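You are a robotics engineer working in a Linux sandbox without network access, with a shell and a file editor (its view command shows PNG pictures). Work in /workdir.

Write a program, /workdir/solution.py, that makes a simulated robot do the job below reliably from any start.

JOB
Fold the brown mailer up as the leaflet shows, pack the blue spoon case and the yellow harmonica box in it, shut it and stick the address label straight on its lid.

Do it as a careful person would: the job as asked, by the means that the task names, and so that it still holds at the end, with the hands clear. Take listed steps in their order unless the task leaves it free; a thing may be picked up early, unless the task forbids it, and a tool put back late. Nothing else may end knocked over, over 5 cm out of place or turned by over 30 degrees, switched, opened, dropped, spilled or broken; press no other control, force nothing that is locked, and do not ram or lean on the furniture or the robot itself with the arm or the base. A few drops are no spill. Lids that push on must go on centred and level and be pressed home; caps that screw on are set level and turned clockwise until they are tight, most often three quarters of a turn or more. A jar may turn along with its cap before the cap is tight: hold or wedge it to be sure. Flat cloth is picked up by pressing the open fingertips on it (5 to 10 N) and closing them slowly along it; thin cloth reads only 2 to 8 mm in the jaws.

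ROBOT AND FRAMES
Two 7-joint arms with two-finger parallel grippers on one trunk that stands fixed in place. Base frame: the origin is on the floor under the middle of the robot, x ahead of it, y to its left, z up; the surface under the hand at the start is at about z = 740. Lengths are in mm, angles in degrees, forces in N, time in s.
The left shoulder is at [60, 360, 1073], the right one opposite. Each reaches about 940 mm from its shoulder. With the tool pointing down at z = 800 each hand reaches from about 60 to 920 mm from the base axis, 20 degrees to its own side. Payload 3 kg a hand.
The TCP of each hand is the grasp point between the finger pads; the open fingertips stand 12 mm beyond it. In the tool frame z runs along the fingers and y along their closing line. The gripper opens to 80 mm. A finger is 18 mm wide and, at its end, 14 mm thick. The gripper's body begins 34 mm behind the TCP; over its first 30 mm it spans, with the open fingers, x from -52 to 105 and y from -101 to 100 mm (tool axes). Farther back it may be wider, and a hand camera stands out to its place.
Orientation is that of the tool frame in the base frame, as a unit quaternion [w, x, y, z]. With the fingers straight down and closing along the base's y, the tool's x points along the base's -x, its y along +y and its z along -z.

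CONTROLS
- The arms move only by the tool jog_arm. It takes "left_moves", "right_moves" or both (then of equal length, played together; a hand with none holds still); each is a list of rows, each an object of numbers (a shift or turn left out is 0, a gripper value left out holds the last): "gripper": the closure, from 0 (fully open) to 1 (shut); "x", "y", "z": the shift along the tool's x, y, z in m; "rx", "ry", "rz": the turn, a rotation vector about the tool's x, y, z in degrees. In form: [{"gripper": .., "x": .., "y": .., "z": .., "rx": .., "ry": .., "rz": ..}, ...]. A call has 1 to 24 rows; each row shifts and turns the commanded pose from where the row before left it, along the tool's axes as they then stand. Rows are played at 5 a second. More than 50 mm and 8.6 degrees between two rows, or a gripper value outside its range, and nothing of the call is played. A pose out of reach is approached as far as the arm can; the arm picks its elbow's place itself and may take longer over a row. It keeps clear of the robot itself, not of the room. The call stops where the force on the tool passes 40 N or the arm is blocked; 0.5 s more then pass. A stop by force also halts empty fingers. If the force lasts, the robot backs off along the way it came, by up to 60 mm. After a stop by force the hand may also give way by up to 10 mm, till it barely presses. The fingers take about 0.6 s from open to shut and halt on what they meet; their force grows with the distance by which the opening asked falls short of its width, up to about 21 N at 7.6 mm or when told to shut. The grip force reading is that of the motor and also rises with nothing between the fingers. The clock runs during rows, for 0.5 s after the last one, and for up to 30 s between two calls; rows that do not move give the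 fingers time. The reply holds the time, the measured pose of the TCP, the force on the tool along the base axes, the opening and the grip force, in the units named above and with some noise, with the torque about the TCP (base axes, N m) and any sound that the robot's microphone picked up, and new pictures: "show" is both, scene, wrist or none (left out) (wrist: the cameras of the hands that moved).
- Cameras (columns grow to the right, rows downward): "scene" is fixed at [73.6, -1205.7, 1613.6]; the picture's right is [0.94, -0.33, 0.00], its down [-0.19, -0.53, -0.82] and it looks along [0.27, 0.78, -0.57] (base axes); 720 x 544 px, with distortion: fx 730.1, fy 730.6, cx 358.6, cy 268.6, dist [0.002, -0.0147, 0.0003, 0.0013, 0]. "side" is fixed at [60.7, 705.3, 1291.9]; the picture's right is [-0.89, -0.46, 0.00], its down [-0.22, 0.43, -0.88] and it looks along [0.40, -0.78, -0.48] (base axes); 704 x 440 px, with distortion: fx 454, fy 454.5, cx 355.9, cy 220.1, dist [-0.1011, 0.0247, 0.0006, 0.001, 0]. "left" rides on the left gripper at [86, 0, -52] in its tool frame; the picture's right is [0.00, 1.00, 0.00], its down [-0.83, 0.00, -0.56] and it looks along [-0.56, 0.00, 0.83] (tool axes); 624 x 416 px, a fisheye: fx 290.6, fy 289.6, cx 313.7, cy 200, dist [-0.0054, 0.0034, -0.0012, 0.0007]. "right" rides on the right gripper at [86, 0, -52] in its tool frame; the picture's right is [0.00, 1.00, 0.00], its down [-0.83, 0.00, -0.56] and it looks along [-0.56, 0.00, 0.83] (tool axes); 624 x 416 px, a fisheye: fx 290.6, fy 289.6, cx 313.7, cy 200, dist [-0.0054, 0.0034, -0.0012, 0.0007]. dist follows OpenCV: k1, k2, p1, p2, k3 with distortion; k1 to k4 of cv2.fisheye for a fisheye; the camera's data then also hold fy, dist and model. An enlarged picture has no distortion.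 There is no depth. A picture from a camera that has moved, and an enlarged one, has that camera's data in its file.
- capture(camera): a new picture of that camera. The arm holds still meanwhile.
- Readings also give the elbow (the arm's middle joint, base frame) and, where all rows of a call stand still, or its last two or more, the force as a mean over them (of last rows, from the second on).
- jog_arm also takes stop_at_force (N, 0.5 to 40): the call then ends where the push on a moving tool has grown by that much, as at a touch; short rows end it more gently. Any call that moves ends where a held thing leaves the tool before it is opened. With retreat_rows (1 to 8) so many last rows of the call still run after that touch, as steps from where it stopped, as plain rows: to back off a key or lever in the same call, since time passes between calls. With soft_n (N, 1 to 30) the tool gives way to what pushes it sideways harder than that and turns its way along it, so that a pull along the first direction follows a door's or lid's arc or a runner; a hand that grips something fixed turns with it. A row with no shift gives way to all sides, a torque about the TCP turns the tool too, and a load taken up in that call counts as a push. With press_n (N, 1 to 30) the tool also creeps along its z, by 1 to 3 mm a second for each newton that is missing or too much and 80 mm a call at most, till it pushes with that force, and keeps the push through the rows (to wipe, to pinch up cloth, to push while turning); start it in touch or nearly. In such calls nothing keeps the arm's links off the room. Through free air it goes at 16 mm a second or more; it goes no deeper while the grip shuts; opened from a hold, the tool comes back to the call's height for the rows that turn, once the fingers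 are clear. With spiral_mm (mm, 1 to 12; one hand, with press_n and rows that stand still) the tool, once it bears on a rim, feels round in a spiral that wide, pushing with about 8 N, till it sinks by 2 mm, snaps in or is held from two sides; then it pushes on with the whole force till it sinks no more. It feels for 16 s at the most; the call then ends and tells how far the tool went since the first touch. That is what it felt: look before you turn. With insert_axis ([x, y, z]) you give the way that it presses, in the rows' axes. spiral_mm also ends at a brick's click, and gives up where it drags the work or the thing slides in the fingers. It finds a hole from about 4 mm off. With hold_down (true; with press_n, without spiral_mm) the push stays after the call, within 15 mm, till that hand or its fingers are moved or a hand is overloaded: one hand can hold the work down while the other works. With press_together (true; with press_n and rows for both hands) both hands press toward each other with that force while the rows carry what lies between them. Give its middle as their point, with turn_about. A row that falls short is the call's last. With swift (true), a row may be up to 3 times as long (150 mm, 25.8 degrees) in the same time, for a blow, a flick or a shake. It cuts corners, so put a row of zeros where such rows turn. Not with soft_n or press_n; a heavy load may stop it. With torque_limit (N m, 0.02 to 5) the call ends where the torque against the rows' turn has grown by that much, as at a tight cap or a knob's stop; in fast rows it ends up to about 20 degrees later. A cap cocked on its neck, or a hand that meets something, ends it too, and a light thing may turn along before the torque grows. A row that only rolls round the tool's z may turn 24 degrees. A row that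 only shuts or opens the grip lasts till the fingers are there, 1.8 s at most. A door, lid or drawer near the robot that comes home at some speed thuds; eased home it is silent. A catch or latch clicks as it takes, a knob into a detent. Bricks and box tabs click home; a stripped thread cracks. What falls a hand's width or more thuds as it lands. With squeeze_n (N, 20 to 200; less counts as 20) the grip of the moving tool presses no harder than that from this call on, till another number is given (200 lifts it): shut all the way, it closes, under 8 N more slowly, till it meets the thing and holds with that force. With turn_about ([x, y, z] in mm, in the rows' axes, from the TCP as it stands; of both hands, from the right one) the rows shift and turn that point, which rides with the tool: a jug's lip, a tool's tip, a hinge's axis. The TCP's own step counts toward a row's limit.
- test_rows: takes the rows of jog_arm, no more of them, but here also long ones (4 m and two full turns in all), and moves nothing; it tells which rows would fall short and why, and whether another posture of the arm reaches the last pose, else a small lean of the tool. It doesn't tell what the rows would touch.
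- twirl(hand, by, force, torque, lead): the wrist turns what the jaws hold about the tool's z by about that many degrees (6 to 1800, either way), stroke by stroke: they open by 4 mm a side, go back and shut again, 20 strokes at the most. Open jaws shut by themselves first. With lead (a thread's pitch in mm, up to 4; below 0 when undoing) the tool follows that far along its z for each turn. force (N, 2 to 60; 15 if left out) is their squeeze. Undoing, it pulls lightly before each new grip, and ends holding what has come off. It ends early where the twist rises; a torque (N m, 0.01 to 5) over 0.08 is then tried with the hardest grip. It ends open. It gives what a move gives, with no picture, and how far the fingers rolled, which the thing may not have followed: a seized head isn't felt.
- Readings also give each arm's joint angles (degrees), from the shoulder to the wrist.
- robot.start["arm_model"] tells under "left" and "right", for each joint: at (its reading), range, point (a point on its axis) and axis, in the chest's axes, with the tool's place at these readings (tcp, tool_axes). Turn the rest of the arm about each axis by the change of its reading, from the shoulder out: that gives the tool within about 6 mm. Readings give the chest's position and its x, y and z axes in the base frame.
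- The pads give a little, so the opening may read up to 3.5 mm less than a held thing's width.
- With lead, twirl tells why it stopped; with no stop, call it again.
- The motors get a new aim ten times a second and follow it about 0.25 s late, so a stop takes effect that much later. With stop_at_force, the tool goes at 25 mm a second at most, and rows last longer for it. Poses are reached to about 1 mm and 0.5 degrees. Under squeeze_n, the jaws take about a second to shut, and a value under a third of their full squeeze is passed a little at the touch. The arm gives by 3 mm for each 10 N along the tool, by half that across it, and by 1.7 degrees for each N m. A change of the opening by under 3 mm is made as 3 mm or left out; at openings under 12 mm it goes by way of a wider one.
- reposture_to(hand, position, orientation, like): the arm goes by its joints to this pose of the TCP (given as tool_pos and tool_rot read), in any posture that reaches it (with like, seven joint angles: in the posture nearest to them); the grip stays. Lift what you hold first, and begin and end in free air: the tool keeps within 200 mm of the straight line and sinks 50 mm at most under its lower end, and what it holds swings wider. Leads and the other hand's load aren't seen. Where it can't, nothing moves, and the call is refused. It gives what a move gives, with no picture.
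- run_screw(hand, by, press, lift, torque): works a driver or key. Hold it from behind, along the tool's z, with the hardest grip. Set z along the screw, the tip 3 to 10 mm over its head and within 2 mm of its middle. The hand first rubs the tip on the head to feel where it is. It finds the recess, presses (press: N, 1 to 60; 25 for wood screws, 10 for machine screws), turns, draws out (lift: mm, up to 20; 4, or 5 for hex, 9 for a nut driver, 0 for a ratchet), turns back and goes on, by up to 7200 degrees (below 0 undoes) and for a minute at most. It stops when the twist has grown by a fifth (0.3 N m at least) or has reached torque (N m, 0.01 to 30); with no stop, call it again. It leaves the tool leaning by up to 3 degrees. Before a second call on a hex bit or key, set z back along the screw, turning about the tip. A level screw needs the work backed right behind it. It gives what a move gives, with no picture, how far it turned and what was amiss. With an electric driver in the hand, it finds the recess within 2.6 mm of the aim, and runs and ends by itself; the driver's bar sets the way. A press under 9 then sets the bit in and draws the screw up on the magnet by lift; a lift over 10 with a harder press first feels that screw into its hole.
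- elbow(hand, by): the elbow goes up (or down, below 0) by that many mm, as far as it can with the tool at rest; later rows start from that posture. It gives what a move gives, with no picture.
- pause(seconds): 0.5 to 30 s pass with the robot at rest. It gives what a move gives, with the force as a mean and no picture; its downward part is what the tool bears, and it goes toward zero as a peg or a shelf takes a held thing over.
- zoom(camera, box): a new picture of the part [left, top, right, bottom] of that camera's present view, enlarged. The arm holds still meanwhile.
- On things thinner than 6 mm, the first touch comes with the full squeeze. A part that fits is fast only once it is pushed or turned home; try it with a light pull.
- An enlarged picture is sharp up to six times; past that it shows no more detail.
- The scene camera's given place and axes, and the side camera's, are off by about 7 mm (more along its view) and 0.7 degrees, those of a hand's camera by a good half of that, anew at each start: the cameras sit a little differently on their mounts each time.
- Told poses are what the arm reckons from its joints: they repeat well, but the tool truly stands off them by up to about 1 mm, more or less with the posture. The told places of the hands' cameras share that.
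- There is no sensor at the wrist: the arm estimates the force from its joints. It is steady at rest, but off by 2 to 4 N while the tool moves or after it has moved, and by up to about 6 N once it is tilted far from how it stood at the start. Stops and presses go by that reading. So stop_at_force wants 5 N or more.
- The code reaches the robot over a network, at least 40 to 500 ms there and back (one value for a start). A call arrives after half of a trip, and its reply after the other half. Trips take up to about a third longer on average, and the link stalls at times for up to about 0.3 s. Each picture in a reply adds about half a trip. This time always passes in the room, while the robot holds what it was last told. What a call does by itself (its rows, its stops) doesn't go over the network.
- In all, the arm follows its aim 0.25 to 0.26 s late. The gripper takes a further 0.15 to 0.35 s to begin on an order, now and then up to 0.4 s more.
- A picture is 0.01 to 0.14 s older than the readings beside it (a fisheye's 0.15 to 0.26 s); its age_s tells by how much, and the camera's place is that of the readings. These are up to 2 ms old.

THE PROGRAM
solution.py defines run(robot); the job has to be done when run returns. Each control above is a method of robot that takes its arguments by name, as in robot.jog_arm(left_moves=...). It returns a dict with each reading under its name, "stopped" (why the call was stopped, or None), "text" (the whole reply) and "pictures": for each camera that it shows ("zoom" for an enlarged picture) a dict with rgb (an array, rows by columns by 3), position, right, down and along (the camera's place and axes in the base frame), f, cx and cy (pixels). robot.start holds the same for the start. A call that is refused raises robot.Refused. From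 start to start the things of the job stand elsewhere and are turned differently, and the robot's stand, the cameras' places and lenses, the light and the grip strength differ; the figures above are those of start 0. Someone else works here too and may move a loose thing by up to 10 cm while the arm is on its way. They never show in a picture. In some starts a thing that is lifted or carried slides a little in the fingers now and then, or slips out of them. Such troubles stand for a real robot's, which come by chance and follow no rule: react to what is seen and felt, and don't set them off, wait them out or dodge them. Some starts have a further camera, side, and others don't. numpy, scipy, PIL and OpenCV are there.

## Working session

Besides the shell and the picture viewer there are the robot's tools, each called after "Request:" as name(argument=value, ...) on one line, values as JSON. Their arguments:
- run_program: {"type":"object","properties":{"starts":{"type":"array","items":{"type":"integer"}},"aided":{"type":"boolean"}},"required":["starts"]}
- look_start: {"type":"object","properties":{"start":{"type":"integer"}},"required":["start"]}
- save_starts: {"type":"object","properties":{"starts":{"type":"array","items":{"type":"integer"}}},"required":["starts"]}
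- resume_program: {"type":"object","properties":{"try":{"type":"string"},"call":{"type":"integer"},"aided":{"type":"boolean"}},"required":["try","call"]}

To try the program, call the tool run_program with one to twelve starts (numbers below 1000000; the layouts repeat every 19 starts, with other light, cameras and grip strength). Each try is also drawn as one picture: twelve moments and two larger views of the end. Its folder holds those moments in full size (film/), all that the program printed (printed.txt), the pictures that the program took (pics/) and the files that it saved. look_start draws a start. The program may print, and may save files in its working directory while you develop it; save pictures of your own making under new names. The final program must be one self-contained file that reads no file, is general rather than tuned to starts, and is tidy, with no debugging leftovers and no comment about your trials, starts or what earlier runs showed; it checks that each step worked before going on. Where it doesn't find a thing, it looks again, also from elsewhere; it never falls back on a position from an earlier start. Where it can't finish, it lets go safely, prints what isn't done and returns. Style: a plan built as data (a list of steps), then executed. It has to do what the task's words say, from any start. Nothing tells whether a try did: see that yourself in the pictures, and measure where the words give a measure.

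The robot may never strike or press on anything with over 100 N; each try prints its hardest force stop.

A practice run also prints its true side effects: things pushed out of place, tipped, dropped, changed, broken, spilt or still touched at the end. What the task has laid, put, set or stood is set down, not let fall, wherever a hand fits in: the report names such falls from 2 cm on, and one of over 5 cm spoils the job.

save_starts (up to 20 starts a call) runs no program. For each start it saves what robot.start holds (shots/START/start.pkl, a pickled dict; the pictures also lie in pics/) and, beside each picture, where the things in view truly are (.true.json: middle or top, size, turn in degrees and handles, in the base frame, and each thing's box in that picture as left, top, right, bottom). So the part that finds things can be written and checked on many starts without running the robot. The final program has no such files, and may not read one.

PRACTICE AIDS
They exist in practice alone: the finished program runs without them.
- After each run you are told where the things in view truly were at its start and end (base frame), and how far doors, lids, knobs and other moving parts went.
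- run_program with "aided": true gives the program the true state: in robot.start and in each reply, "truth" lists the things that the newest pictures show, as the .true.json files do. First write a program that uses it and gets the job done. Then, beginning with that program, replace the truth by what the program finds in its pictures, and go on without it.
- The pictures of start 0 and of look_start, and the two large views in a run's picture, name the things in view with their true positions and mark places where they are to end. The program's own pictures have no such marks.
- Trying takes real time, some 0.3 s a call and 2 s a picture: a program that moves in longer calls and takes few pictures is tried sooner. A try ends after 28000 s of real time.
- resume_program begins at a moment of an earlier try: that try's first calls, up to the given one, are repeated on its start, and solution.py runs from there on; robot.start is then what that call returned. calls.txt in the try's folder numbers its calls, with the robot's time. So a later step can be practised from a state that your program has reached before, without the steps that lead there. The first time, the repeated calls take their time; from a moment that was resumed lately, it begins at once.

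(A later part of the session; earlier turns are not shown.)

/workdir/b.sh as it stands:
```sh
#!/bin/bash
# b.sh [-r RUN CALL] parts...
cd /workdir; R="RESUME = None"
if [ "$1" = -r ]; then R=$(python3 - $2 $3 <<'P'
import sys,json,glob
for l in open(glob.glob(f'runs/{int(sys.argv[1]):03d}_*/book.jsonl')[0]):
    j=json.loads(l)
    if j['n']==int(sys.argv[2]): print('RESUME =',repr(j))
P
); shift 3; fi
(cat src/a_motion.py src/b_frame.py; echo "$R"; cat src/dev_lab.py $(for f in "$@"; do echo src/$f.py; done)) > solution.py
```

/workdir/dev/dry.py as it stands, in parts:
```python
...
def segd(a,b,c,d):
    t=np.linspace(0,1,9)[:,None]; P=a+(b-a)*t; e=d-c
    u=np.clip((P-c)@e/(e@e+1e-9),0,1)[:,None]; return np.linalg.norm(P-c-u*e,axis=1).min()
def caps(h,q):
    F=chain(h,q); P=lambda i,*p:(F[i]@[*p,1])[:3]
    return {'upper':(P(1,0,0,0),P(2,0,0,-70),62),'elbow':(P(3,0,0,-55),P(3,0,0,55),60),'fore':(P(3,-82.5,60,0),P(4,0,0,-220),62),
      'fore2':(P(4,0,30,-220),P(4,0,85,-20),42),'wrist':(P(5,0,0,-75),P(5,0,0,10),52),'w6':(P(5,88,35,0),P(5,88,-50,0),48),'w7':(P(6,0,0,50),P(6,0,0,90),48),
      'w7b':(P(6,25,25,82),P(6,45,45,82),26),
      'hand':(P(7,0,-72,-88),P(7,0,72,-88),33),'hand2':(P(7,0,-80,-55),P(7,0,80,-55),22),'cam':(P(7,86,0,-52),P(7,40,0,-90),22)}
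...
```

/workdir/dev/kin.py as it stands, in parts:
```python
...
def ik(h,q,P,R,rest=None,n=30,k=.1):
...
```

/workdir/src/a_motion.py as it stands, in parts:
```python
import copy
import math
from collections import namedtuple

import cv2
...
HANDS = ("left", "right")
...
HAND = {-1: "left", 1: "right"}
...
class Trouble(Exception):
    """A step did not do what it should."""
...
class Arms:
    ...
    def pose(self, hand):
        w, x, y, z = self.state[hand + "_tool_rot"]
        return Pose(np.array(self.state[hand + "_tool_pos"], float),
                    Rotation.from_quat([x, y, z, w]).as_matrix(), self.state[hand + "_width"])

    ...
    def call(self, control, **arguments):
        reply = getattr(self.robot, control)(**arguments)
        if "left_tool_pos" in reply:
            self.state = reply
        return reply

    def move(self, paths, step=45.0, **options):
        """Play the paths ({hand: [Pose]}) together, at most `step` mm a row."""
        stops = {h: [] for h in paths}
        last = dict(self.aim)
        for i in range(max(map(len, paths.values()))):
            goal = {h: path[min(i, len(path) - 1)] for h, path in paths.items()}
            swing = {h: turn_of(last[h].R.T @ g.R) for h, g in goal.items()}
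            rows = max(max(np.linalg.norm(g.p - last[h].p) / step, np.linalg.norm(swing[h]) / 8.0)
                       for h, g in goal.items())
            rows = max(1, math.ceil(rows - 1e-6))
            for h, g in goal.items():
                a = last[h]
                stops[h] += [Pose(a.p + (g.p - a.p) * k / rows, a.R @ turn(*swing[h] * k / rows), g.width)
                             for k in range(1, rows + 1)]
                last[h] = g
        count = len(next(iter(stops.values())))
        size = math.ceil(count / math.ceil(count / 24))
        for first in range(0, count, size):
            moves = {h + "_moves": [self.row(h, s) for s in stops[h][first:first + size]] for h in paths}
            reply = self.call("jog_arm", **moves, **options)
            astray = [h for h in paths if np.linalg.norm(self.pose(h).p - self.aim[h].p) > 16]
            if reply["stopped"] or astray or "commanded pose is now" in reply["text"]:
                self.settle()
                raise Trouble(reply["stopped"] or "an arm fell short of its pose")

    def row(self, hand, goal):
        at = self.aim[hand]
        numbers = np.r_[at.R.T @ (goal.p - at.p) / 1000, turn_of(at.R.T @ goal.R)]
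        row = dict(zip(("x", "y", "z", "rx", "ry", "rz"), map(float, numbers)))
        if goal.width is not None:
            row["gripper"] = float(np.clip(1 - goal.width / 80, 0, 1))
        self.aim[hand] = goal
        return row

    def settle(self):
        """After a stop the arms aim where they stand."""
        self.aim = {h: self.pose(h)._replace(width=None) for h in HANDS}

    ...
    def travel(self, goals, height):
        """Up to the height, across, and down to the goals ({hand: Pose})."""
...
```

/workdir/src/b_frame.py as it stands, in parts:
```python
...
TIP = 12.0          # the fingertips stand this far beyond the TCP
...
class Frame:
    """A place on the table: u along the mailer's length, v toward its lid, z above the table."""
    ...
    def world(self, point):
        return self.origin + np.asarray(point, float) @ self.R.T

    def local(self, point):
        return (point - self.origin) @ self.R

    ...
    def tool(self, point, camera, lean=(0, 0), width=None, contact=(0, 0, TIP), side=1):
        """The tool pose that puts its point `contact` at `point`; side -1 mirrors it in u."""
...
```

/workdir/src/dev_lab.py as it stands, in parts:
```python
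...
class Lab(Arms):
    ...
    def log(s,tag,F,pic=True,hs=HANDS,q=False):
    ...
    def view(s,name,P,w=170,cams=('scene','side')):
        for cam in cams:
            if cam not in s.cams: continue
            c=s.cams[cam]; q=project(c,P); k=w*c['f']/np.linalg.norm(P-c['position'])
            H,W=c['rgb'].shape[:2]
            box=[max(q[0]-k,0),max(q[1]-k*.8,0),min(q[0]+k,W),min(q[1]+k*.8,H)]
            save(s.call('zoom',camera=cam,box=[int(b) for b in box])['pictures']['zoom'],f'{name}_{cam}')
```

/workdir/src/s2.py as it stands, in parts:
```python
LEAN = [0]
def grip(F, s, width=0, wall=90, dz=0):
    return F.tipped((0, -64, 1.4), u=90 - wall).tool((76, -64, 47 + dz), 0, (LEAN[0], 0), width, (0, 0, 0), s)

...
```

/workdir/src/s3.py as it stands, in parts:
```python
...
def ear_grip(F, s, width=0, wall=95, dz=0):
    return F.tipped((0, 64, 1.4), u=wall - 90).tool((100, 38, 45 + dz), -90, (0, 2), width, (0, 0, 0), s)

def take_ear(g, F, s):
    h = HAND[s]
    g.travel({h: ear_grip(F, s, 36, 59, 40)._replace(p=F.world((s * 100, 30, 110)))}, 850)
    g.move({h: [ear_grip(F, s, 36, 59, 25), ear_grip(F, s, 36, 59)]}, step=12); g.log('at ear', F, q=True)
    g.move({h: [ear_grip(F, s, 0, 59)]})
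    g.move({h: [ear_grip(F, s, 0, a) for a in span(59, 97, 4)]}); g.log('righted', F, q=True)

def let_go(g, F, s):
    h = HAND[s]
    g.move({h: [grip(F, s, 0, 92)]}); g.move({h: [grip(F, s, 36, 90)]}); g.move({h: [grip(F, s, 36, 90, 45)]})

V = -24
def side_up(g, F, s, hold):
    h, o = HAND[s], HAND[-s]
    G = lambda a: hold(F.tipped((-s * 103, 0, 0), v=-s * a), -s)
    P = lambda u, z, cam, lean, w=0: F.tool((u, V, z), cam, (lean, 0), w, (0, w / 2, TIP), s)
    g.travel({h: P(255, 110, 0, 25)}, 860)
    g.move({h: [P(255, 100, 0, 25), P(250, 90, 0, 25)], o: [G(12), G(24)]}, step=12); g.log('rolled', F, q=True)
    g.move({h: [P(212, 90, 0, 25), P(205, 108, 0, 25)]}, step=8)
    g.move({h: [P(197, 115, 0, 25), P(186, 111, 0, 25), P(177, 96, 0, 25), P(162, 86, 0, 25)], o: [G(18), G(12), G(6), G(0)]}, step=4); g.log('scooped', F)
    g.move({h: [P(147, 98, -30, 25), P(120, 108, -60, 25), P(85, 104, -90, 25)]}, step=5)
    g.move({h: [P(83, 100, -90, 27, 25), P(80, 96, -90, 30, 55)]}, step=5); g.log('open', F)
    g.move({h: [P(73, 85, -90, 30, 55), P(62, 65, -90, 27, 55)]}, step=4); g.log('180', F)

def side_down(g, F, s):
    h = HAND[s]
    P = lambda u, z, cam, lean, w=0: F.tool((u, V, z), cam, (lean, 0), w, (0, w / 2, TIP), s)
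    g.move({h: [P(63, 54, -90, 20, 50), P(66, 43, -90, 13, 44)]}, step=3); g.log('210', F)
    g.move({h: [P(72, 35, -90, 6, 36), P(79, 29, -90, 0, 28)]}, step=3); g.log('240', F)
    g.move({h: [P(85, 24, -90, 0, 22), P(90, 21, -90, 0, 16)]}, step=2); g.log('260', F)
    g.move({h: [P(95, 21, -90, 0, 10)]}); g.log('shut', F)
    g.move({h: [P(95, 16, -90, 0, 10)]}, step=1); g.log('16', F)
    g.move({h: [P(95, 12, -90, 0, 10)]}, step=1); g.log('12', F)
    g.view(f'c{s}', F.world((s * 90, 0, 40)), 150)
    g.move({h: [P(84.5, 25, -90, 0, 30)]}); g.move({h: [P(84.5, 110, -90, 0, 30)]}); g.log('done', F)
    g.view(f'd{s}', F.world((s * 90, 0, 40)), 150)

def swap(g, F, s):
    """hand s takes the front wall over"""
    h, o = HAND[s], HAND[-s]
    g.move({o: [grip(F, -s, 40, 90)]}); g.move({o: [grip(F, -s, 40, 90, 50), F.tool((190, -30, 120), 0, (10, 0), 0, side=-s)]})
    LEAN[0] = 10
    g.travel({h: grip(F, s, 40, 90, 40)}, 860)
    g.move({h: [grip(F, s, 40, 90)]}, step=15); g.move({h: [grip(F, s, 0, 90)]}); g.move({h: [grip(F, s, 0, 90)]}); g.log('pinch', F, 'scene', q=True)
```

```bash
cd /workdir && python3 - <<'P'
s=open('src/a_motion.py').read()
a=s.index("        count = len(next(iter(stops.values())))"); b=s.index("    def row(")
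s=s[:a]+'''        done, count, halts = 0, len(next(iter(stops.values()))), 0
        while done < count:
            size = math.ceil((count - done) / math.ceil((count - done) / 24))
            moves = {h + "_moves": [self.row(h, s) for s in stops[h][done:done + size]] for h in paths}
            reply = self.call("jog_arm", **moves, **options)
            why = reply["stopped"]
            miss = max(np.linalg.norm(self.pose(h).p - self.aim[h].p) for h in paths)
            if why or miss > 16 or "out of reach" in reply["text"]:
                self.settle(paths)
                halts += 1
                lost = why and "left the tool" in why and not carrying
                if lost and halts < 5:      # card that slid off a pad
                    done += int(re.search(r"in row (\\d+)", reply["text"]).group(1)) - 1
                    continue
                if why or miss > 16:
                    raise Trouble(why or "an arm fell short of its pose")
            done += size

'''+s[b:]
s=s.replace("def move(self, paths, step=45.0, **options):","def move(self, paths, step=45.0, carrying=False, **options):")
s=s.replace('''    def settle(self):
        """After a stop the arms aim where they stand."""
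        self.aim = {h: self.pose(h)._replace(width=None) for h in HANDS}''','''    def settle(self, hands):
        """After a stop the arms aim where they stand."""
        self.aim.update({h: self.pose(h)._replace(width=None) for h in hands})''')
s=s.replace("import math\n","import math\nimport re\n")
open('src/a_motion.py','w').write(s)
s=open('src/s3.py').read()
s=s.replace("tool((100, 38, 45 + dz), -90, (0, 2), width","tool((100, 28, 43 + dz), -90, (0, -8), width")
s=s.replace("P(120, 108, -60, 25), P(85, 104, -90, 25)]","P(120, 108, -60, 30), P(87, 104, -90, 35)]").replace("P(83, 100, -90, 27, 25), P(80, 96, -90, 30, 55)","P(83, 100, -90, 36, 25), P(80, 96, -90, 36, 60)")
s=s.replace("P(73, 85, -90, 30, 55), P(62, 65, -90, 27, 55)","P(73, 85, -90, 35, 60), P(62, 65, -90, 32, 58)")
s=s.replace("    g.travel({h: P(255, 110, 0, 25)}, 860)\n","    g.travel({h: P(255, 110, 0, 25)}, 860); g.call('elbow', hand=h, by=200)\n")
s=s.replace("def let_go(",'''def free_ear(g, F, s):
    h = HAND[s]
    g.move({h: [ear_grip(F, s, 30, 97)]}); g.move({h: [ear_grip(F, s, 30, 97, 40), F.tool((170, -10, 130), -60, (15, -10), 0, side=s)]}); g.log('freed', F)

def let_go(''')
open('src/s3.py','w').write(s)
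P
cat > src/t6.py <<'P'
def run(robot):
    g = Lab(robot); G = Frame(520, 0, -90); LEAN[0] = 10
    take_ear(g, G, -1); let_go(g, G, 1); side_up(g, G, 1, lambda F, s: ear_grip(F, s, 0, 97)); free_ear(g, G, -1); side_down(g, G, 1)
P
./b.sh -r 49 123 s1 s2 s3 t6
```

```text
(no output)
```

Request:
resume_program(try="049_start10", call=123, aided=true)

```text
start 10: the program crashed; ended at 247 s after 12 calls; force stops 0; side effects: sold box left back ear is still touched; picture: runs/052_start10/film.png
truly, at the start (base frame, mm): brown mailer middle [423.0, 22.0, 741.0], turned -108.0 degrees; blue spoon case middle [384.0, 392.0, 756.0], turned -146.0 degrees; brown mailer inside top [426.0, 20.0, 743.0], turned -108.0 degrees; yellow harmonica box middle [429.0, 317.0, 757.0], turned -153.0 degrees; address label middle [398.0, -409.0, 815.0], turned -118.0 degrees; sold tray middle [406.0, 354.0, 745.0], turned -149.0 degrees; mailer leaflet middle [856.0, -1.0, 873.0], turned -94.0 degrees; brown mailer tuck flap middle [683.0, -63.0, 741.0], turned to -0.0 degrees (shut 90.0, open 0.0); brown mailer right lid wing middle [566.0, -144.0, 741.0], turned to 0.0 degrees (shut 90.0, open 0.0); brown mailer left inner wall middle [484.0, 210.0, 741.0], turned to 0.0 degrees (shut 90.0, open 0.0); brown mailer lid middle [599.0, -35.0, 741.0], turned to 0.0 degrees (shut 90.0, open 0.0); brown mailer left wall top middle [474.0, 179.0, 741.0], turned to 0.0 degrees (shut 90.0, open 0.0); brown mailer left outer wall middle [463.0, 148.0, 741.0], turned to 0.0 degrees (shut 90.0, open 0.0); brown mailer left front ear middle [374.0, 172.0, 741.0], turned to -0.0 degrees (shut 90.0, open 0.0); brown mailer right back ear middle [471.0, -129.0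, 741.0], turned to 0.0 degrees (shut 90.0, open 0.0); brown mailer back wall middle [512.0, -7.0, 741.0], turned to -0.0 degrees (shut 90.0, open 0.0)
truly, at the end (base frame, mm): brown mailer middle [520.0, 0.0, 741.0], turned -89.0 degrees; blue spoon case middle [384.0, 392.0, 756.0], turned -146.0 degrees; brown mailer inside top [524.0, 0.0, 743.0], turned -89.0 degrees; yellow harmonica box middle [429.0, 317.0, 757.0], turned -153.0 degrees; address label middle [398.0, -409.0, 815.0], turned -118.0 degrees; brown mailer left back ear middle [553.0, 100.0, 769.0], turned to 89.4 degrees (shut 90.0, open 0.0); brown mailer left outer wall middle [519.0, 133.0, 742.0], turned to 0.6 degrees (shut 90.0, open 0.0); brown mailer left front ear middle [482.0, 99.0, 771.0], turned to 90.6 degrees (shut 90.0, open 0.0); brown mailer right front ear middle [485.0, -100.0, 771.0], turned to 90.1 degrees (shut 90.0, open 0.0); brown mailer left wall top middle [518.0, 166.0, 742.0], turned to 1.0 degrees (shut 90.0, open 0.0); brown mailer left lid wing middle [588.0, 115.0, 864.0], turned to 0.1 degrees (shut 90.0, open 0.0); brown mailer front wall middle [455.0, -1.0, 771.0], turned to 87.7 degrees (shut 90.0, open 0.0); brown mailer left inner wall middle [518.0, 198.0, 744.0], turned to 1.1 degrees (shut 90.0, open 0.0); brown mailer back wall middle [583.0, 1.0, 771.0], turned to 92.1 degrees (shut 90.0, open 0.0); brown mailer right back ear middle [556.0, -97.0, 769.0], turned to 96.1 degrees (shut 90.0, open 0.0); brown mailer right outer wall middle [521.0, -133.0, 742.0], turned to 0.7 degrees (shut 90.0, open 0.0)
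truly, parts that move: brown mailer tuck flap turns from 90 (shut) to 0 (open) degrees: -0 at the start, -0 to -0 on the way, -0 at the end; brown mailer right lid wing turns from 90 (shut) to 0 (open) degrees: 0 at the start, 0 to 0 on the way, 0 at the end; brown mailer left inner wall turns from 90 (shut) to 0 (open) degrees: 0 at the start, 0 to 1.1 on the way, 1.1 at the end; brown mailer lid turns from 90 (shut) to 0 (open) degrees: 0 at the start, 0 to 0 on the way, 0 at the end; brown mailer left wall top turns from 90 (shut) to 0 (open) degrees: 0 at the start, 0 to 1 on the way, 1 at the end; brown mailer left outer wall turns from 90 (shut) to 0 (open) degrees: 0 at the start, 0 to 0.6 on the way, 0.6 at the end; brown mailer left front ear turns from 90 (shut) to 0 (open) degrees: -0 at the start, -0 to 90.7 on the way, 90.6 at the end; brown mailer right back ear turns from 90 (shut) to 0 (open) degrees: 0 at the start, 0 to 96.1 on the way, 96.1 at the end
[127] at ear  L[-99.6 53.5 55.4] F[3 0 -3] w36 q[58 48 -39 100 40 70  0] R[75.6 -64.2 47.1] F[0 0 1] w3 q[4 26 26 142 -14 11 -49] box[1 0 2] -90 0 lfear=91 bwal=56 llwin=0
[131] righted L[-99.2 23.2 39.4] F[1 -1 4] w3 q[73 40 -36 128 58 13 -10] R[75.3 -64.2 47. ] F[-2 0 2] w3 q[4 26 26 142 -14 10 -49] box[1 0 2] -90 0 bwal=92 lbear=90
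  TEXT[135] right hand out of reach, approached as far as the arm can: row 1 (row 1: the arm would meet the other arm; short by 20.0 mm and 0.0 degrees)
Traceback (most recent call last):
  File "solution.py", line 398, in run
    take_ear(g, G, -1); let_go(g, G, 1); side_up(g, G, 1, lambda F, s: ear_grip(F, s, 0, 97)); free_ear(g, G, -1); side_down(g, G, 1)
                                         ~~~~~~~^^^^^^^^^^^^^^^^^^^^^^^^^^^^^^^^^^^^^^^^^^^^^
  File "solution.py", line 368, in side_up
    g.travel({h: P(255, 110, 0, 25)}, 860); g.call('elbow', hand=h, by=200)
    ~~~~~~~~^^^^^^^^^^^^^^^^^^^^^^^^^^^^^^
  File "solution.py", line 147, in travel
    self.move(paths)
    ~~~~~~~~~^^^^^^^
  File "solution.py", line 100, in move
    raise Trouble(why or "an arm fell short of its pose")
<run_path>.Trouble: an arm fell short of its pose
```

```bash
cd /workdir && cat > dev/pairs.py <<'P'
import sys; sys.path.insert(0,'/workdir/dev')
from dry import *
exec(open('/workdir/src/a_motion.py').read()); exec(open('/workdir/src/b_frame.py').read())
np.set_printoptions(precision=0,suppress=True,linewidth=170)
def pairs(ql,qr,n=4):
    a,b=caps('left',ql),caps('right',qr)
    return [(round(d),k,l) for d,k,l in sorted((segd(x[0],x[1],y[0],y[1])-x[2]-y[2],k,l) for k,x in a.items() for l,y in b.items())[:n]]
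P
python3 - <<'P'
exec(open('/workdir/dev/pairs.py').read()); exec(open('/workdir/src/s2.py').read()); LEAN[0]=10
F=Frame(520,0,-90)
ql=np.array([73,40,-36,128,58,13,-10.]); qr=np.array([4,26,26,142,-14,10,-49.])
for dz in (0,20,45,55,73):
    p=grip(F,1,36,90,dz); qr,e=ik('right',qr,p.p,p.R); print(dz,qr,pairs(ql,qr,6))
for h,q in (('left',ql),('right',qr)):
    for k,v in caps(h,q).items(): print(h,k,F.local(v[0]),F.local(v[1]),v[2])
P
```

```text
0 [  3.  26.  27. 142. -14.  11. -50.] [(58, 'hand', 'hand'), (65, 'hand', 'hand2'), (66, 'hand2', 'hand2'), (68, 'hand2', 'hand'), (70, 'hand', 'w7'), (75, 'w7b', 'hand')]
20 [ -0.  23.  30. 142. -12.  13. -51.] [(61, 'hand', 'hand'), (63, 'hand', 'hand2'), (70, 'hand2', 'hand2'), (73, 'w7b', 'hand'), (76, 'hand2', 'hand'), (76, 'hand', 'w7')]
45 [ -4.  19.  36. 143.  -8.  16. -53.] [(65, 'hand', 'hand2'), (69, 'hand', 'hand'), (74, 'w7b', 'hand'), (78, 'hand2', 'hand2'), (79, 'w7b', 'hand2'), (80, 'wrist', 'w7')]
55 [ -6.  18.  38. 143.  -6.  18. -54.] [(67, 'hand', 'hand2'), (73, 'hand', 'hand'), (76, 'w7b', 'hand'), (78, 'w7b', 'hand2'), (79, 'wrist', 'w7'), (83, 'hand2', 'hand2')]
73 [ -9.  15.  41. 144.  -3.  20. -56.] [(73, 'hand', 'hand2'), (79, 'w7b', 'hand2'), (80, 'wrist', 'w7'), (80, 'w7b', 'hand'), (82, 'hand', 'hand'), (84, 'fore', 'fore2')]
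left upper [-360. -460.  333.] [-209. -414.  521.] 62
left elbow [-168. -304.  553.] [ -94. -375.  511.] 60
left fore [ -73. -261.  503.] [ -77. -212.  411.] 62
left fore2 [-107. -217.  410.] [-170. -133.  231.] 42
left wrist [-161. -122.  214.] [ -78. -107.  217.] 52
left w6 [-103.  -35.  274.] [-104.  -12.  192.] 48
left w7 [-104.  -12.  192.] [-104.   -2.  153.] 48
left w7b [-69.  -4. 161.] [-40.  -3. 161.] 26
left hand [-32.   6. 125.] [-176.    6.  126.] 33
left hand2 [-24.  15.  93.] [-184.   14.   94.] 22
left cam [-104.  -67.   68.] [-104.  -33.  117.] 22
right upper [ 360. -460.  333.] [ 370. -399.  571.] 62
right elbow [ 282. -342.  632.] [ 374. -286.  614.] 60
right fore [ 273. -230.  604.] [ 237. -200.  512.] 62
right fore2 [ 212. -217.  516.] [  97. -190.  346.] 42
right wrist [  98. -179.  326.] [ 168. -132.  314.] 52
right w6 [118. -64. 358.] [103. -64. 275.] 48
right w7 [103. -64. 275.] [ 96. -64. 235.] 48
right w7b [ 98. -29. 243.] [ 98.  -0. 243.] 26
right hand [ 91.   8. 207.] [  91. -136.  207.] 33
right hand2 [ 86.  16. 174.] [  86. -144.  174.] 22
right cam [170. -64. 156.] [131. -64. 202.] 22
```

```bash
cd /workdir && python3 - <<'P'
s=open('src/s3.py').read()
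s=s.replace("g.move({h: [grip(F, s, 36, 90, 45)]})\n\nV","g.move({h: [grip(F, s, 36, 90, 36), F.tool((200, -40, 90), 0, (20, 0), 36, side=s)]})\n\nV")
open('src/s3.py','w').write(s)
P
grep -n "def let_go" -A3 src/s3.py; ./b.sh -r 49 123 s1 s2 s3 t6
```

```text
30:def let_go(g, F, s):
31-    h = HAND[s]
32-    g.move({h: [grip(F, s, 0, 92)]}); g.move({h: [grip(F, s, 36, 90)]}); g.move({h: [grip(F, s, 36, 90, 36), F.tool((200, -40, 90), 0, (20, 0), 36, side=s)]})
33-
```

Request:
resume_program(try="049_start10", call=123, aided=true)

```text
start 10: the program ran to its end; ended at 306 s after 58 calls; force stops 0; side effects: sold box right side is still touched; sold box right inner is still touched; picture: runs/053_start10/film.png
truly, at the start (base frame, mm): brown mailer middle [423.0, 22.0, 741.0], turned -108.0 degrees; blue spoon case middle [384.0, 392.0, 756.0], turned -146.0 degrees; brown mailer inside top [426.0, 20.0, 743.0], turned -108.0 degrees; yellow harmonica box middle [429.0, 317.0, 757.0], turned -153.0 degrees; address label middle [398.0, -409.0, 815.0], turned -118.0 degrees; sold tray middle [406.0, 354.0, 745.0], turned -149.0 degrees; mailer leaflet middle [856.0, -1.0, 873.0], turned -94.0 degrees; brown mailer tuck flap middle [683.0, -63.0, 741.0], turned to -0.0 degrees (shut 90.0, open 0.0); brown mailer right lid wing middle [566.0, -144.0, 741.0], turned to 0.0 degrees (shut 90.0, open 0.0); brown mailer left inner wall middle [484.0, 210.0, 741.0], turned to 0.0 degrees (shut 90.0, open 0.0); brown mailer lid middle [599.0, -35.0, 741.0], turned to 0.0 degrees (shut 90.0, open 0.0); brown mailer left wall top middle [474.0, 179.0, 741.0], turned to 0.0 degrees (shut 90.0, open 0.0); brown mailer left outer wall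 middle [463.0, 148.0, 741.0], turned to 0.0 degrees (shut 90.0, open 0.0); brown mailer left front ear middle [374.0, 172.0, 741.0], turned to -0.0 degrees (shut 90.0, open 0.0); brown mailer right back ear middle [471.0, -129.0, 741.0], turned to 0.0 degrees (shut 90.0, open 0.0); brown mailer back wall middle [512.0, -7.0, 741.0], turned to -0.0 degrees (shut 90.0, open 0.0)
truly, at the end (base frame, mm): brown mailer middle [472.0, -9.0, 796.0], turned -89.0 degrees; blue spoon case middle [384.0, 392.0, 756.0], turned -146.0 degrees; brown mailer inside top [475.0, -9.0, 793.0], turned -89.0 degrees; yellow harmonica box middle [429.0, 317.0, 757.0], turned -153.0 degrees; address label middle [398.0, -409.0, 815.0], turned -118.0 degrees; brown mailer right front ear middle [478.0, -108.0, 845.0], turned to 89.4 degrees (shut 90.0, open 0.0); brown mailer right wall top middle [524.0, -111.0, 832.0], turned to 46.4 degrees (shut 90.0, open 0.0); brown mailer right inner wall middle [509.0, -88.0, 821.0], turned to 90.3 degrees (shut 90.0, open 0.0); brown mailer right outer wall middle [498.0, -113.0, 814.0], turned to 87.3 degrees (shut 90.0, open 0.0); brown mailer left inner wall middle [482.0, 188.0, 802.0], turned to 0.9 degrees (shut 90.0, open 0.0); brown mailer right back ear middle [523.0, -109.0, 782.0], turned to 89.0 degrees (shut 90.0, open 0.0); brown mailer left wall top middle [477.0, 157.0, 799.0], turned to 0.9 degrees (shut 90.0, open 0.0); brown mailer left front ear middle [474.0, 92.0, 843.0], turned to 89.7 degrees (shut 90.0, open 0.0); brown mailer front wall middle [459.0, -8.0, 867.0], turned to 85.6 degrees (shut 90.0, open 0.0); brown mailer left outer wall middle [473.0, 124.0, 797.0], turned to 8.7 degrees (shut 90.0, open 0.0);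 brown mailer left back ear middle [520.0, 92.0, 779.0], turned to 90.4 degrees (shut 90.0, open 0.0)
truly, parts that move: brown mailer tuck flap turns from 90 (shut) to 0 (open) degrees: -0 at the start, -0 to -0 on the way, -0 at the end; brown mailer right lid wing turns from 90 (shut) to 0 (open) degrees: 0 at the start, -2.1 to 0 on the way, -1.5 at the end; brown mailer left inner wall turns from 90 (shut) to 0 (open) degrees: 0 at the start, 0 to 1.1 on the way, 0.9 at the end; brown mailer lid turns from 90 (shut) to 0 (open) degrees: 0 at the start, -8.9 to 0 on the way, -8.9 at the end; brown mailer left wall top turns from 90 (shut) to 0 (open) degrees: 0 at the start, 0 to 1 on the way, 0.9 at the end; brown mailer left outer wall turns from 90 (shut) to 0 (open) degrees: 0 at the start, 0 to 23.8 on the way, 8.7 at the end; brown mailer left front ear turns from 90 (shut) to 0 (open) degrees: -0 at the start, -0 to 90.7 on the way, 89.7 at the end; brown mailer right back ear turns from 90 (shut) to 0 (open) degrees: 0 at the start, 0 to 96.7 on the way, 89 at the end
[127] at ear  L[-99.6 53.6 55.5] F[3 0 -3] w36 q[58 48 -39 100 40 70  0] R[75.6 -64.2 47.1] F[1 -1 1] w3 q[4 26 26 142 -14 11 -49] box[1 0 2] -90 0 lfear=91 bwal=56 llwin=0
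[131] righted L[-99.2 22.6 39.4] F[0 0 3] w3 q[74 40 -36 128 58 13 -10] R[75.4 -64.3 47. ] F[-2 1 2] w3 q[3 26 26 142 -14 11 -50] box[1 -1 2] -90 0 bwal=92 lbear=90
[139] rolled  L[-115.4  23.3  37.8] F[-1 -3 7] w3 q[46 31 -15 127 103 19 -62] R[254.5 -23.5 101.1] F[0 0 1] w0 q[-50  20  57 148  25  21 -108] box[-8 0 43] -89 24 lowal=24 fwal=88
[143] scooped L[-100.6  23.2  39.5] F[-1 0 2] w3 R[166.6 -23.7 97. ] F[1 2 2] w0 box[-1 -2 2] -91 0 lowal=10 rowal=54 rwtop=7 riwal=6 lbear=91
[147] open   L[-99.9 23.1 39.3] F[-2 1 5] w3 R[110.7 -23.5 89.8] F[-1 4 5] w60 box[-1 -1 1] -90 0 rlwin=-2 rowal=90 rwtop=24 riwal=15
[150] 180   L[-99.8 23.  39.5] F[-1 1 5] w3 R[92.9 -23.1 61.6] F[2 1 5] w57 box[-1 -2 1] -90 0 rwtop=66 riwal=20
[154] freed  L[-172.7 -12.3 141. ] F[0 0 1] w0 R[92.3 -23.5 61. ] F[0 1 2] w57 box[-2 -2 1] -90 0 rwtop=69 riwal=18
[157] 210   L[-172.4 -12.2 140.9] F[-1 1 0] w0 R[89.5 -23.4 51.5] F[1 2 4] w44 box[2 -3 1] -90 0 rbear=94 bwal=81 rwtop=66 riwal=56
[160] 240   L[-172.6 -12.3 140.9] F[-1 0 0] w0 R[91.8 -23.5 42.9] F[-1 0 6] w28 box[0 -3 1] -90 0 rbear=89 rowal=88 rwtop=63 riwal=88
[163] 260   L[-172.4 -12.2 140.9] F[-1 0 0] w0 R[97.4 -23.8 34.5] F[0 0 6] w17 box[1 -3 1] -90 0 bwal=82 rowal=89 riwal=107
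  TEXT[164] stopped in row 1 (right hand): the held thing left the tool; the commanded pose is now the measured one
[167] shut   L[-172.5 -12.2 140.9] F[-1 0 0] w0 R[99.6 -23.5 33.5] F[0 1 3] w10 box[0 -2 1] -90 0 lfear=90 rwtop=64 riwal=115
[170] 16    L[-172.5 -12.3 140.9] F[-1 0 0] w0 R[99.8 -23.5 30.7] F[2 0 6] w10 box[0 -2 1] -90 0 
[173] 12    L[-172.4 -12.4 141.1] F[-1 0 0] w0 R[99.4 -23.2 30.2] F[3 -3 16] w10 box[0 -2 1] -90 0 bwal=83 rwtop=69 riwal=110
[179] done   L[-172.4 -12.2 140.9] F[0 -1 0] w0 R[99.6 -23.4 122.1] F[0 -2 0] w31 box[9 -48 56] -89 56 lowal=9 rowal=87 rwtop=46 riwal=90 fwal=86
```

```bash
cd /workdir && python3 - <<'P'
s=open('src/s3.py').read()
s=s.replace("P(62, 65, -90, 32, 58)]}, step=4); g.log('180', F)\n","P(62, 65, -90, 32, 58)]}, step=4); g.log('180', F)\n    g.move({h: [P(63, 54, -90, 26, 54), P(66, 43, -90, 22, 48)]}, step=3); g.log('210', F)\n")
s=s.replace("    g.move({h: [P(63, 54, -90, 20, 50), P(66, 43, -90, 13, 44)]}, step=3); g.log('210', F)\n    g.move({h: [P(72, 35, -90, 6, 36)","    g.move({h: [P(72, 35, -90, 10, 37)")
s=s.replace("    g.move({h: [P(84.5, 25, -90, 0, 30)]}); g.move({h: [P(84.5, 110, -90, 0, 30)]}); g.log('done', F)","    g.move({h: [P(84.5, 25, -90, 0, 30)]}); g.log('opened', F); g.move({h: [P(84.5, 110, -90, 0, 30)]}); g.log('done', F)")
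open('src/s3.py','w').write(s)
P
cat > src/t6.py <<'P'
def run(robot):
    g = Lab(robot); G = Frame(520, 0, -90); LEAN[0] = 10
    take_ear(g, G, -1); let_go(g, G, 1); side_up(g, G, 1, lambda F, s: ear_grip(F, s, 0, 97)); free_ear(g, G, -1); side_down(g, G, 1)
P
./b.sh -r 49 123 s1 s2 s3 t6
```

```text
(no output)
```

Request:
resume_program(try="049_start10", call=123, aided=true)

```text
start 10: the program ran to its end; ended at 306 s after 59 calls; force stops 0; side effects: sold box right side is still touched; sold box right inner is still touched; picture: runs/054_start10/film.png
truly, at the start (base frame, mm): brown mailer middle [423.0, 22.0, 741.0], turned -108.0 degrees; blue spoon case middle [384.0, 392.0, 756.0], turned -146.0 degrees; brown mailer inside top [426.0, 20.0, 743.0], turned -108.0 degrees; yellow harmonica box middle [429.0, 317.0, 757.0], turned -153.0 degrees; address label middle [398.0, -409.0, 815.0], turned -118.0 degrees; sold tray middle [406.0, 354.0, 745.0], turned -149.0 degrees; mailer leaflet middle [856.0, -1.0, 873.0], turned -94.0 degrees; brown mailer tuck flap middle [683.0, -63.0, 741.0], turned to -0.0 degrees (shut 90.0, open 0.0); brown mailer right lid wing middle [566.0, -144.0, 741.0], turned to 0.0 degrees (shut 90.0, open 0.0); brown mailer left inner wall middle [484.0, 210.0, 741.0], turned to 0.0 degrees (shut 90.0, open 0.0); brown mailer lid middle [599.0, -35.0, 741.0], turned to 0.0 degrees (shut 90.0, open 0.0); brown mailer left wall top middle [474.0, 179.0, 741.0], turned to 0.0 degrees (shut 90.0, open 0.0); brown mailer left outer wall middle [463.0, 148.0, 741.0], turned to 0.0 degrees (shut 90.0, open 0.0); brown mailer left front ear middle [374.0, 172.0, 741.0], turned to -0.0 degrees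 (shut 90.0, open 0.0); brown mailer right back ear middle [471.0, -129.0, 741.0], turned to 0.0 degrees (shut 90.0, open 0.0); brown mailer back wall middle [512.0, -7.0, 741.0], turned to -0.0 degrees (shut 90.0, open 0.0)
truly, at the end (base frame, mm): brown mailer middle [479.0, -11.0, 799.0], turned -89.0 degrees; blue spoon case middle [384.0, 392.0, 756.0], turned -146.0 degrees; brown mailer inside top [483.0, -11.0, 797.0], turned -89.0 degrees; yellow harmonica box middle [429.0, 317.0, 757.0], turned -153.0 degrees; address label middle [398.0, -409.0, 815.0], turned -118.0 degrees; brown mailer right front ear middle [481.0, -108.0, 854.0], turned to 89.4 degrees (shut 90.0, open 0.0); brown mailer right inner wall middle [512.0, -91.0, 830.0], turned to 84.2 degrees (shut 90.0, open 0.0); brown mailer right wall top middle [529.0, -109.0, 845.0], turned to 61.1 degrees (shut 90.0, open 0.0); brown mailer right outer wall middle [505.0, -113.0, 826.0], turned to 87.6 degrees (shut 90.0, open 0.0); brown mailer right back ear middle [532.0, -111.0, 796.0], turned to 89.1 degrees (shut 90.0, open 0.0); brown mailer left inner wall middle [486.0, 186.0, 794.0], turned to 0.9 degrees (shut 90.0, open 0.0); brown mailer left wall top middle [483.0, 154.0, 792.0], turned to 0.8 degrees (shut 90.0, open 0.0); brown mailer left front ear middle [476.0, 92.0, 838.0], turned to 89.7 degrees (shut 90.0, open 0.0); brown mailer front wall middle [460.0, -6.0, 868.0], turned to 87.3 degrees (shut 90.0, open 0.0); brown mailer left outer wall middle [480.0, 121.0, 792.0], turned to 8.5 degrees (shut 90.0, open 0.0); brown mailer left back ear middle [527.0, 89.0, 781.0], turned to 90.5 degrees (shut 90.0, open 0.0)
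truly, parts that move: brown mailer tuck flap turns from 90 (shut) to 0 (open) degrees: -0 at the start, -0 to -0 on the way, -0 at the end; brown mailer right lid wing turns from 90 (shut) to 0 (open) degrees: 0 at the start, -2.2 to 0 on the way, -2.2 at the end; brown mailer left inner wall turns from 90 (shut) to 0 (open) degrees: 0 at the start, 0 to 1.1 on the way, 0.9 at the end; brown mailer lid turns from 90 (shut) to 0 (open) degrees: 0 at the start, -8.9 to 0 on the way, -8.9 at the end; brown mailer left wall top turns from 90 (shut) to 0 (open) degrees: 0 at the start, 0 to 1 on the way, 0.8 at the end; brown mailer left outer wall turns from 90 (shut) to 0 (open) degrees: 0 at the start, 0 to 23.2 on the way, 8.5 at the end; brown mailer left front ear turns from 90 (shut) to 0 (open) degrees: -0 at the start, -0 to 90.7 on the way, 89.7 at the end; brown mailer right back ear turns from 90 (shut) to 0 (open) degrees: 0 at the start, 0 to 96.1 on the way, 89.1 at the end
[127] at ear  L[-99.6 53.6 55.5] F[3 0 -3] w36 q[58 48 -39 100 40 70  0] R[75.6 -64.2 47.1] F[1 -1 1] w3 q[4 26 26 142 -14 11 -49] box[1 0 2] -90 0 lfear=91 bwal=56 llwin=0
[131] righted L[-99.2 22.6 39.4] F[0 0 3] w3 q[74 40 -36 128 58 13 -10] R[75.4 -64.3 47. ] F[-2 1 2] w3 q[3 26 26 142 -14 11 -50] box[1 -1 2] -90 0 bwal=92 lbear=90
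[139] rolled  L[-115.8  23.2  38.1] F[-1 -3 9] w3 q[46 31 -15 127 103 18 -62] R[254.9 -23.7 101.6] F[0 1 1] w0 q[-51  20  58 148  24  20 -108] box[-8 1 42] -89 23 lowal=23 lbear=89 fwal=88
[143] scooped L[-100.1  23.9  39.4] F[-2 -1 4] w3 R[165.6 -23.7 97.3] F[0 1 0] w0 box[-1 -2 2] -91 1 lowal=9 rowal=55 rwtop=7 riwal=6 lbear=91
[147] open   L[-99.6 23.5 39.2] F[0 -1 4] w3 R[111. -23.5 89.6] F[-1 3 4] w60 box[0 -1 1] -90 0 rlwin=-2 rowal=90 rwtop=25 riwal=14
[150] 180   L[-99.7 23.6 39.4] F[-1 0 4] w3 R[92.9 -22.7 61.2] F[3 0 6] w57 box[-1 -2 1] -91 0 rwtop=66 riwal=20
[153] 210   L[-99.3 23.5 39.6] F[1 -1 5] w3 R[91.8 -23.6 46.7] F[0 1 4] w48 box[0 -2 1] -91 0 rowal=89 rwtop=73 riwal=50
[157] freed  L[-172.5 -12.2 141.4] F[1 0 1] w0 R[91.7 -23.5 46.5] F[0 2 4] w48 box[0 -3 1] -91 0 rbear=93 bwal=83 rwtop=75 riwal=47
[160] 240   L[-172.6 -12.1 141.3] F[1 0 1] w0 R[92.2 -22.8 43. ] F[2 1 4] w28 box[0 -3 1] -90 0 rbear=89 rowal=88 rwtop=80 riwal=70
[163] 260   L[-172.7 -12.1 141.4] F[1 0 1] w0 R[95.1 -23.6 37.4] F[-2 -1 11] w18 box[-1 -3 1] -90 0 bwal=84 rwtop=83 riwal=84
[166] shut   L[-172.6 -12.1 141.5] F[1 0 1] w0 R[98.4 -23.3 37.4] F[0 1 11] w14 box[1 -3 1] -90 0 rbear=91 rowal=90 rwtop=71 riwal=102
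[169] 16    L[-172.7 -12.3 141.5] F[1 0 1] w0 R[98.4 -23.2 36.9] F[2 -2 20] w13 box[1 -3 1] -90 0 
[172] 12    L[-172.6 -12.2 141.4] F[1 0 1] w0 R[98.9 -22.6 29.9] F[2 1 15] w12 box[0 -3 1] -90 0 lfear=90 rbear=90 rwtop=70 riwal=107
[177] opened  L[-172.6 -12.  141.4] F[1 0 1] w0 R[98.7 -24.2 37.7] F[0 0 1] w28 box[7 -5 1] -90 0 rowal=88 rwtop=65 riwal=88
[180] done   L[-172.3 -12.2 141.4] F[0 -1 1] w0 R[99. -23.9 122.4] F[-2 0 1] w30 box[11 -40 59] -89 51 lowal=8 rwtop=61 riwal=84
```

```bash
cd /workdir && cat > src/t6.py <<'P'
def run(robot):
    g = Lab(robot); F = Frame(520, 0, -90); LEAN[0] = 10; s = 1; h = 'right'
    P = lambda u, z, w=0: F.tool((u, V, z), -90, (0, 0), w, side=s)
    g.move({h: [P(99, 21, 4)]}); g.log('shut', F)
    g.move({h: [P(99.5, 16, 4)]}, step=1); g.log('16', F)
    g.move({h: [P(99.5, 12, 4)]}, step=1); g.log('12', F)
    g.move({h: [P(99.5, 10, 0)]}, step=1); g.log('10', F)
    g.view(f'c{s}', F.world((s * 90, 0, 40)), 150)
    g.move({h: [P(99.5, 20, 20)]}); g.log('opened', F)
P
sed -n 158,164p runs/054_start10/calls.txt; ./b.sh -r 54 161 s1 s2 s3 t6
```

```text
158 283.6 s jog_arm
159 284.0 s capture
160 284.7 s capture
161 286.8 s jog_arm
162 287.2 s capture
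163 287.8 s capture
164 289.6 s jog_arm
```

Request:
resume_program(try="054_start10", call=161, aided=true)

```text
start 10: the program ran to its end; ended at 303 s after 17 calls; force stops 0; side effects: none; picture: runs/055_start10/film.png
truly, at the start (base frame, mm): brown mailer middle [423.0, 22.0, 741.0], turned -108.0 degrees; blue spoon case middle [384.0, 392.0, 756.0], turned -146.0 degrees; brown mailer inside top [426.0, 20.0, 743.0], turned -108.0 degrees; yellow harmonica box middle [429.0, 317.0, 757.0], turned -153.0 degrees; address label middle [398.0, -409.0, 815.0], turned -118.0 degrees; sold tray middle [406.0, 354.0, 745.0], turned -149.0 degrees; mailer leaflet middle [856.0, -1.0, 873.0], turned -94.0 degrees; brown mailer tuck flap middle [683.0, -63.0, 741.0], turned to -0.0 degrees (shut 90.0, open 0.0); brown mailer right lid wing middle [566.0, -144.0, 741.0], turned to 0.0 degrees (shut 90.0, open 0.0); brown mailer left inner wall middle [484.0, 210.0, 741.0], turned to 0.0 degrees (shut 90.0, open 0.0); brown mailer lid middle [599.0, -35.0, 741.0], turned to 0.0 degrees (shut 90.0, open 0.0); brown mailer left wall top middle [474.0, 179.0, 741.0], turned to 0.0 degrees (shut 90.0, open 0.0); brown mailer left outer wall middle [463.0, 148.0, 741.0], turned to 0.0 degrees (shut 90.0, open 0.0); brown mailer left front ear middle [374.0, 172.0, 741.0], turned to -0.0 degrees (shut 90.0, open 0.0); brown mailer right back ear middle [471.0, -129.0, 741.0], turned to 0.0 degrees (shut 90.0, open 0.0); brown mailer back wall middle [512.0, -7.0, 741.0], turned to -0.0 degrees (shut 90.0, open 0.0)
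truly, at the end (base frame, mm): brown mailer middle [517.0, 3.0, 741.0], turned -90.0 degrees; blue spoon case middle [384.0, 392.0, 756.0], turned -146.0 degrees; brown mailer inside top [521.0, 3.0, 743.0], turned -90.0 degrees; yellow harmonica box middle [429.0, 317.0, 757.0], turned -153.0 degrees; address label middle [398.0, -409.0, 815.0], turned -118.0 degrees; brown mailer right front ear middle [480.0, -97.0, 771.0], turned to 89.5 degrees (shut 90.0, open 0.0); brown mailer right outer wall middle [517.0, -101.0, 771.0], turned to 89.6 degrees (shut 90.0, open 0.0); brown mailer right inner wall middle [517.0, -94.0, 773.0], turned to 99.7 degrees (shut 90.0, open 0.0); brown mailer right wall top middle [517.0, -97.0, 801.0], turned to 79.5 degrees (shut 90.0, open 0.0); brown mailer right back ear middle [554.0, -97.0, 771.0], turned to 89.5 degrees (shut 90.0, open 0.0); brown mailer left lid wing middle [597.0, 117.0, 863.0], turned to 0.0 degrees (shut 90.0, open 0.0); brown mailer front wall middle [451.0, 3.0, 771.0], turned to 87.5 degrees (shut 90.0, open 0.0); brown mailer left inner wall middle [516.0, 200.0, 756.0], turned to 0.9 degrees (shut 90.0, open 0.0); brown mailer left wall top middle [516.0, 168.0, 751.0], turned to 0.8 degrees (shut 90.0, open 0.0); brown mailer back wall middle [582.0, 3.0, 771.0], turned to 87.1 degrees (shut 90.0, open 0.0); brown mailer left front ear middle [480.0, 103.0, 771.0], turned to 89.7 degrees (shut 90.0, open 0.0)
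truly, parts that move: brown mailer tuck flap turns from 90 (shut) to 0 (open) degrees: -0 at the start, -0 to -0 on the way, -0 at the end; brown mailer right lid wing turns from 90 (shut) to 0 (open) degrees: 0 at the start, -2.2 to 0 on the way, -2.2 at the end; brown mailer left inner wall turns from 90 (shut) to 0 (open) degrees: 0 at the start, 0 to 1.1 on the way, 0.9 at the end; brown mailer lid turns from 90 (shut) to 0 (open) degrees: 0 at the start, -8.9 to 0 on the way, -8.9 at the end; brown mailer left wall top turns from 90 (shut) to 0 (open) degrees: 0 at the start, 0 to 1 on the way, 0.8 at the end; brown mailer left outer wall turns from 90 (shut) to 0 (open) degrees: 0 at the start, 0 to 23.2 on the way, 9.2 at the end; brown mailer left front ear turns from 90 (shut) to 0 (open) degrees: -0 at the start, -0 to 90.7 on the way, 89.7 at the end; brown mailer right back ear turns from 90 (shut) to 0 (open) degrees: 0 at the start, 0 to 96.1 on the way, 89.5 at the end
[164] shut   L[-172.6 -12.2 141.3] F[1 0 1] w0 R[97.2 -23.7 37.2] F[-2 -1 9] w9 box[-3 -3 2] -90 0 lfear=90 rowal=90 rwtop=70 riwal=110
[167] 16    L[-172.6 -12.4 141.5] F[1 0 1] w0 R[97.2 -23.5 37.1] F[-1 -4 20] w9 box[-3 -3 2] -90 0 
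[170] 12    L[-172.6 -12.4 141.4] F[0 0 1] w0 R[96.7 -23.2 33.7] F[0 -4 22] w9 box[-4 -3 2] -90 0 bwal=84 rwtop=79 riwal=101
  TEXT[171] heard: click, click
[173] 10    L[-172.6 -12.5 141.5] F[0 0 1] w0 R[96.4 -22.9 32.8] F[-1 -3 24] w9 box[-4 -3 2] -90 0 bwal=87 rwtop=80 riwal=100
[178] opened  L[-172.5 -12.1 141.2] F[0 -1 0] w0 R[98.4 -23.4 32.4] F[0 0 2] w20 box[-3 -3 1] -90 0 rwtop=80
```

```bash
cd /workdir && python3 - <<'P'
s=open('src/s3.py').read()
a=s.index("def side_down("); b=s.index("def swap")
s=s[:a]+'''def side_down(g, F, s):
    h = HAND[s]
    P = lambda u, z, lean, w=0: F.tool((u, V, z), -90, (lean, 0), w, (0, w / 2, TIP), s)
    g.move({h: [P(66, 30, 14, 44), P(73, 22, 5, 35)]}, step=3); g.log('240', F)
    g.move({h: [P(84, 18, 0, 23), P(90, 17.5, 0, 16)]}, step=2); g.log('260', F)
    g.move({h: [P(97.5, 17, 0, 4)]}); g.log('shut', F)
    g.move({h: [P(97.5, 11, 0, 4)]}, step=1); g.log('11', F)
    seat(g, F, s)

def seat(g, F, s):
    h = HAND[s]
    P = lambda z, w: F.tool((100, V, z), -90, (0, 0), w, side=s)
    g.move({h: [P(17, 16)]}); g.move({h: [P(10, 16)]}, step=1.5); g.log('seated', F)
    g.move({h: [P(20, 26)]}); g.move({h: [P(90, 26)]}); g.log('done', F)

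def take_front(g, F, s):
    h = HAND[s]
    g.travel({h: grip(F, s, 36, 89, 40)}, 850)
    g.move({h: [grip(F, s, 36, 89)]}, step=15); g.move({h: [grip(F, s, 0, 89)]}); g.log('pinch', F, q=True)

'''+s[b:]
open('src/s3.py','w').write(s)
P
cat > src/t6.py <<'P'
def run(robot):
    g = Lab(robot); F = Frame(518, 2, -90); LEAN[0] = 10
    seat(g, F, 1); take_front(g, F, 1); side_up(g, F, -1, lambda F, s: grip(F, s, 0, 89)); side_down(g, F, -1)
    g.view('z', F.world((0, 0, 40)), 200)
P
./b.sh -r 55 176 s1 s2 s3 t6; tail -4 runs/055_start10/calls.txt
```

```text
175 300.1 s zoom
176 302.1 s jog_arm
177 302.4 s capture
178 303.0 s capture
```

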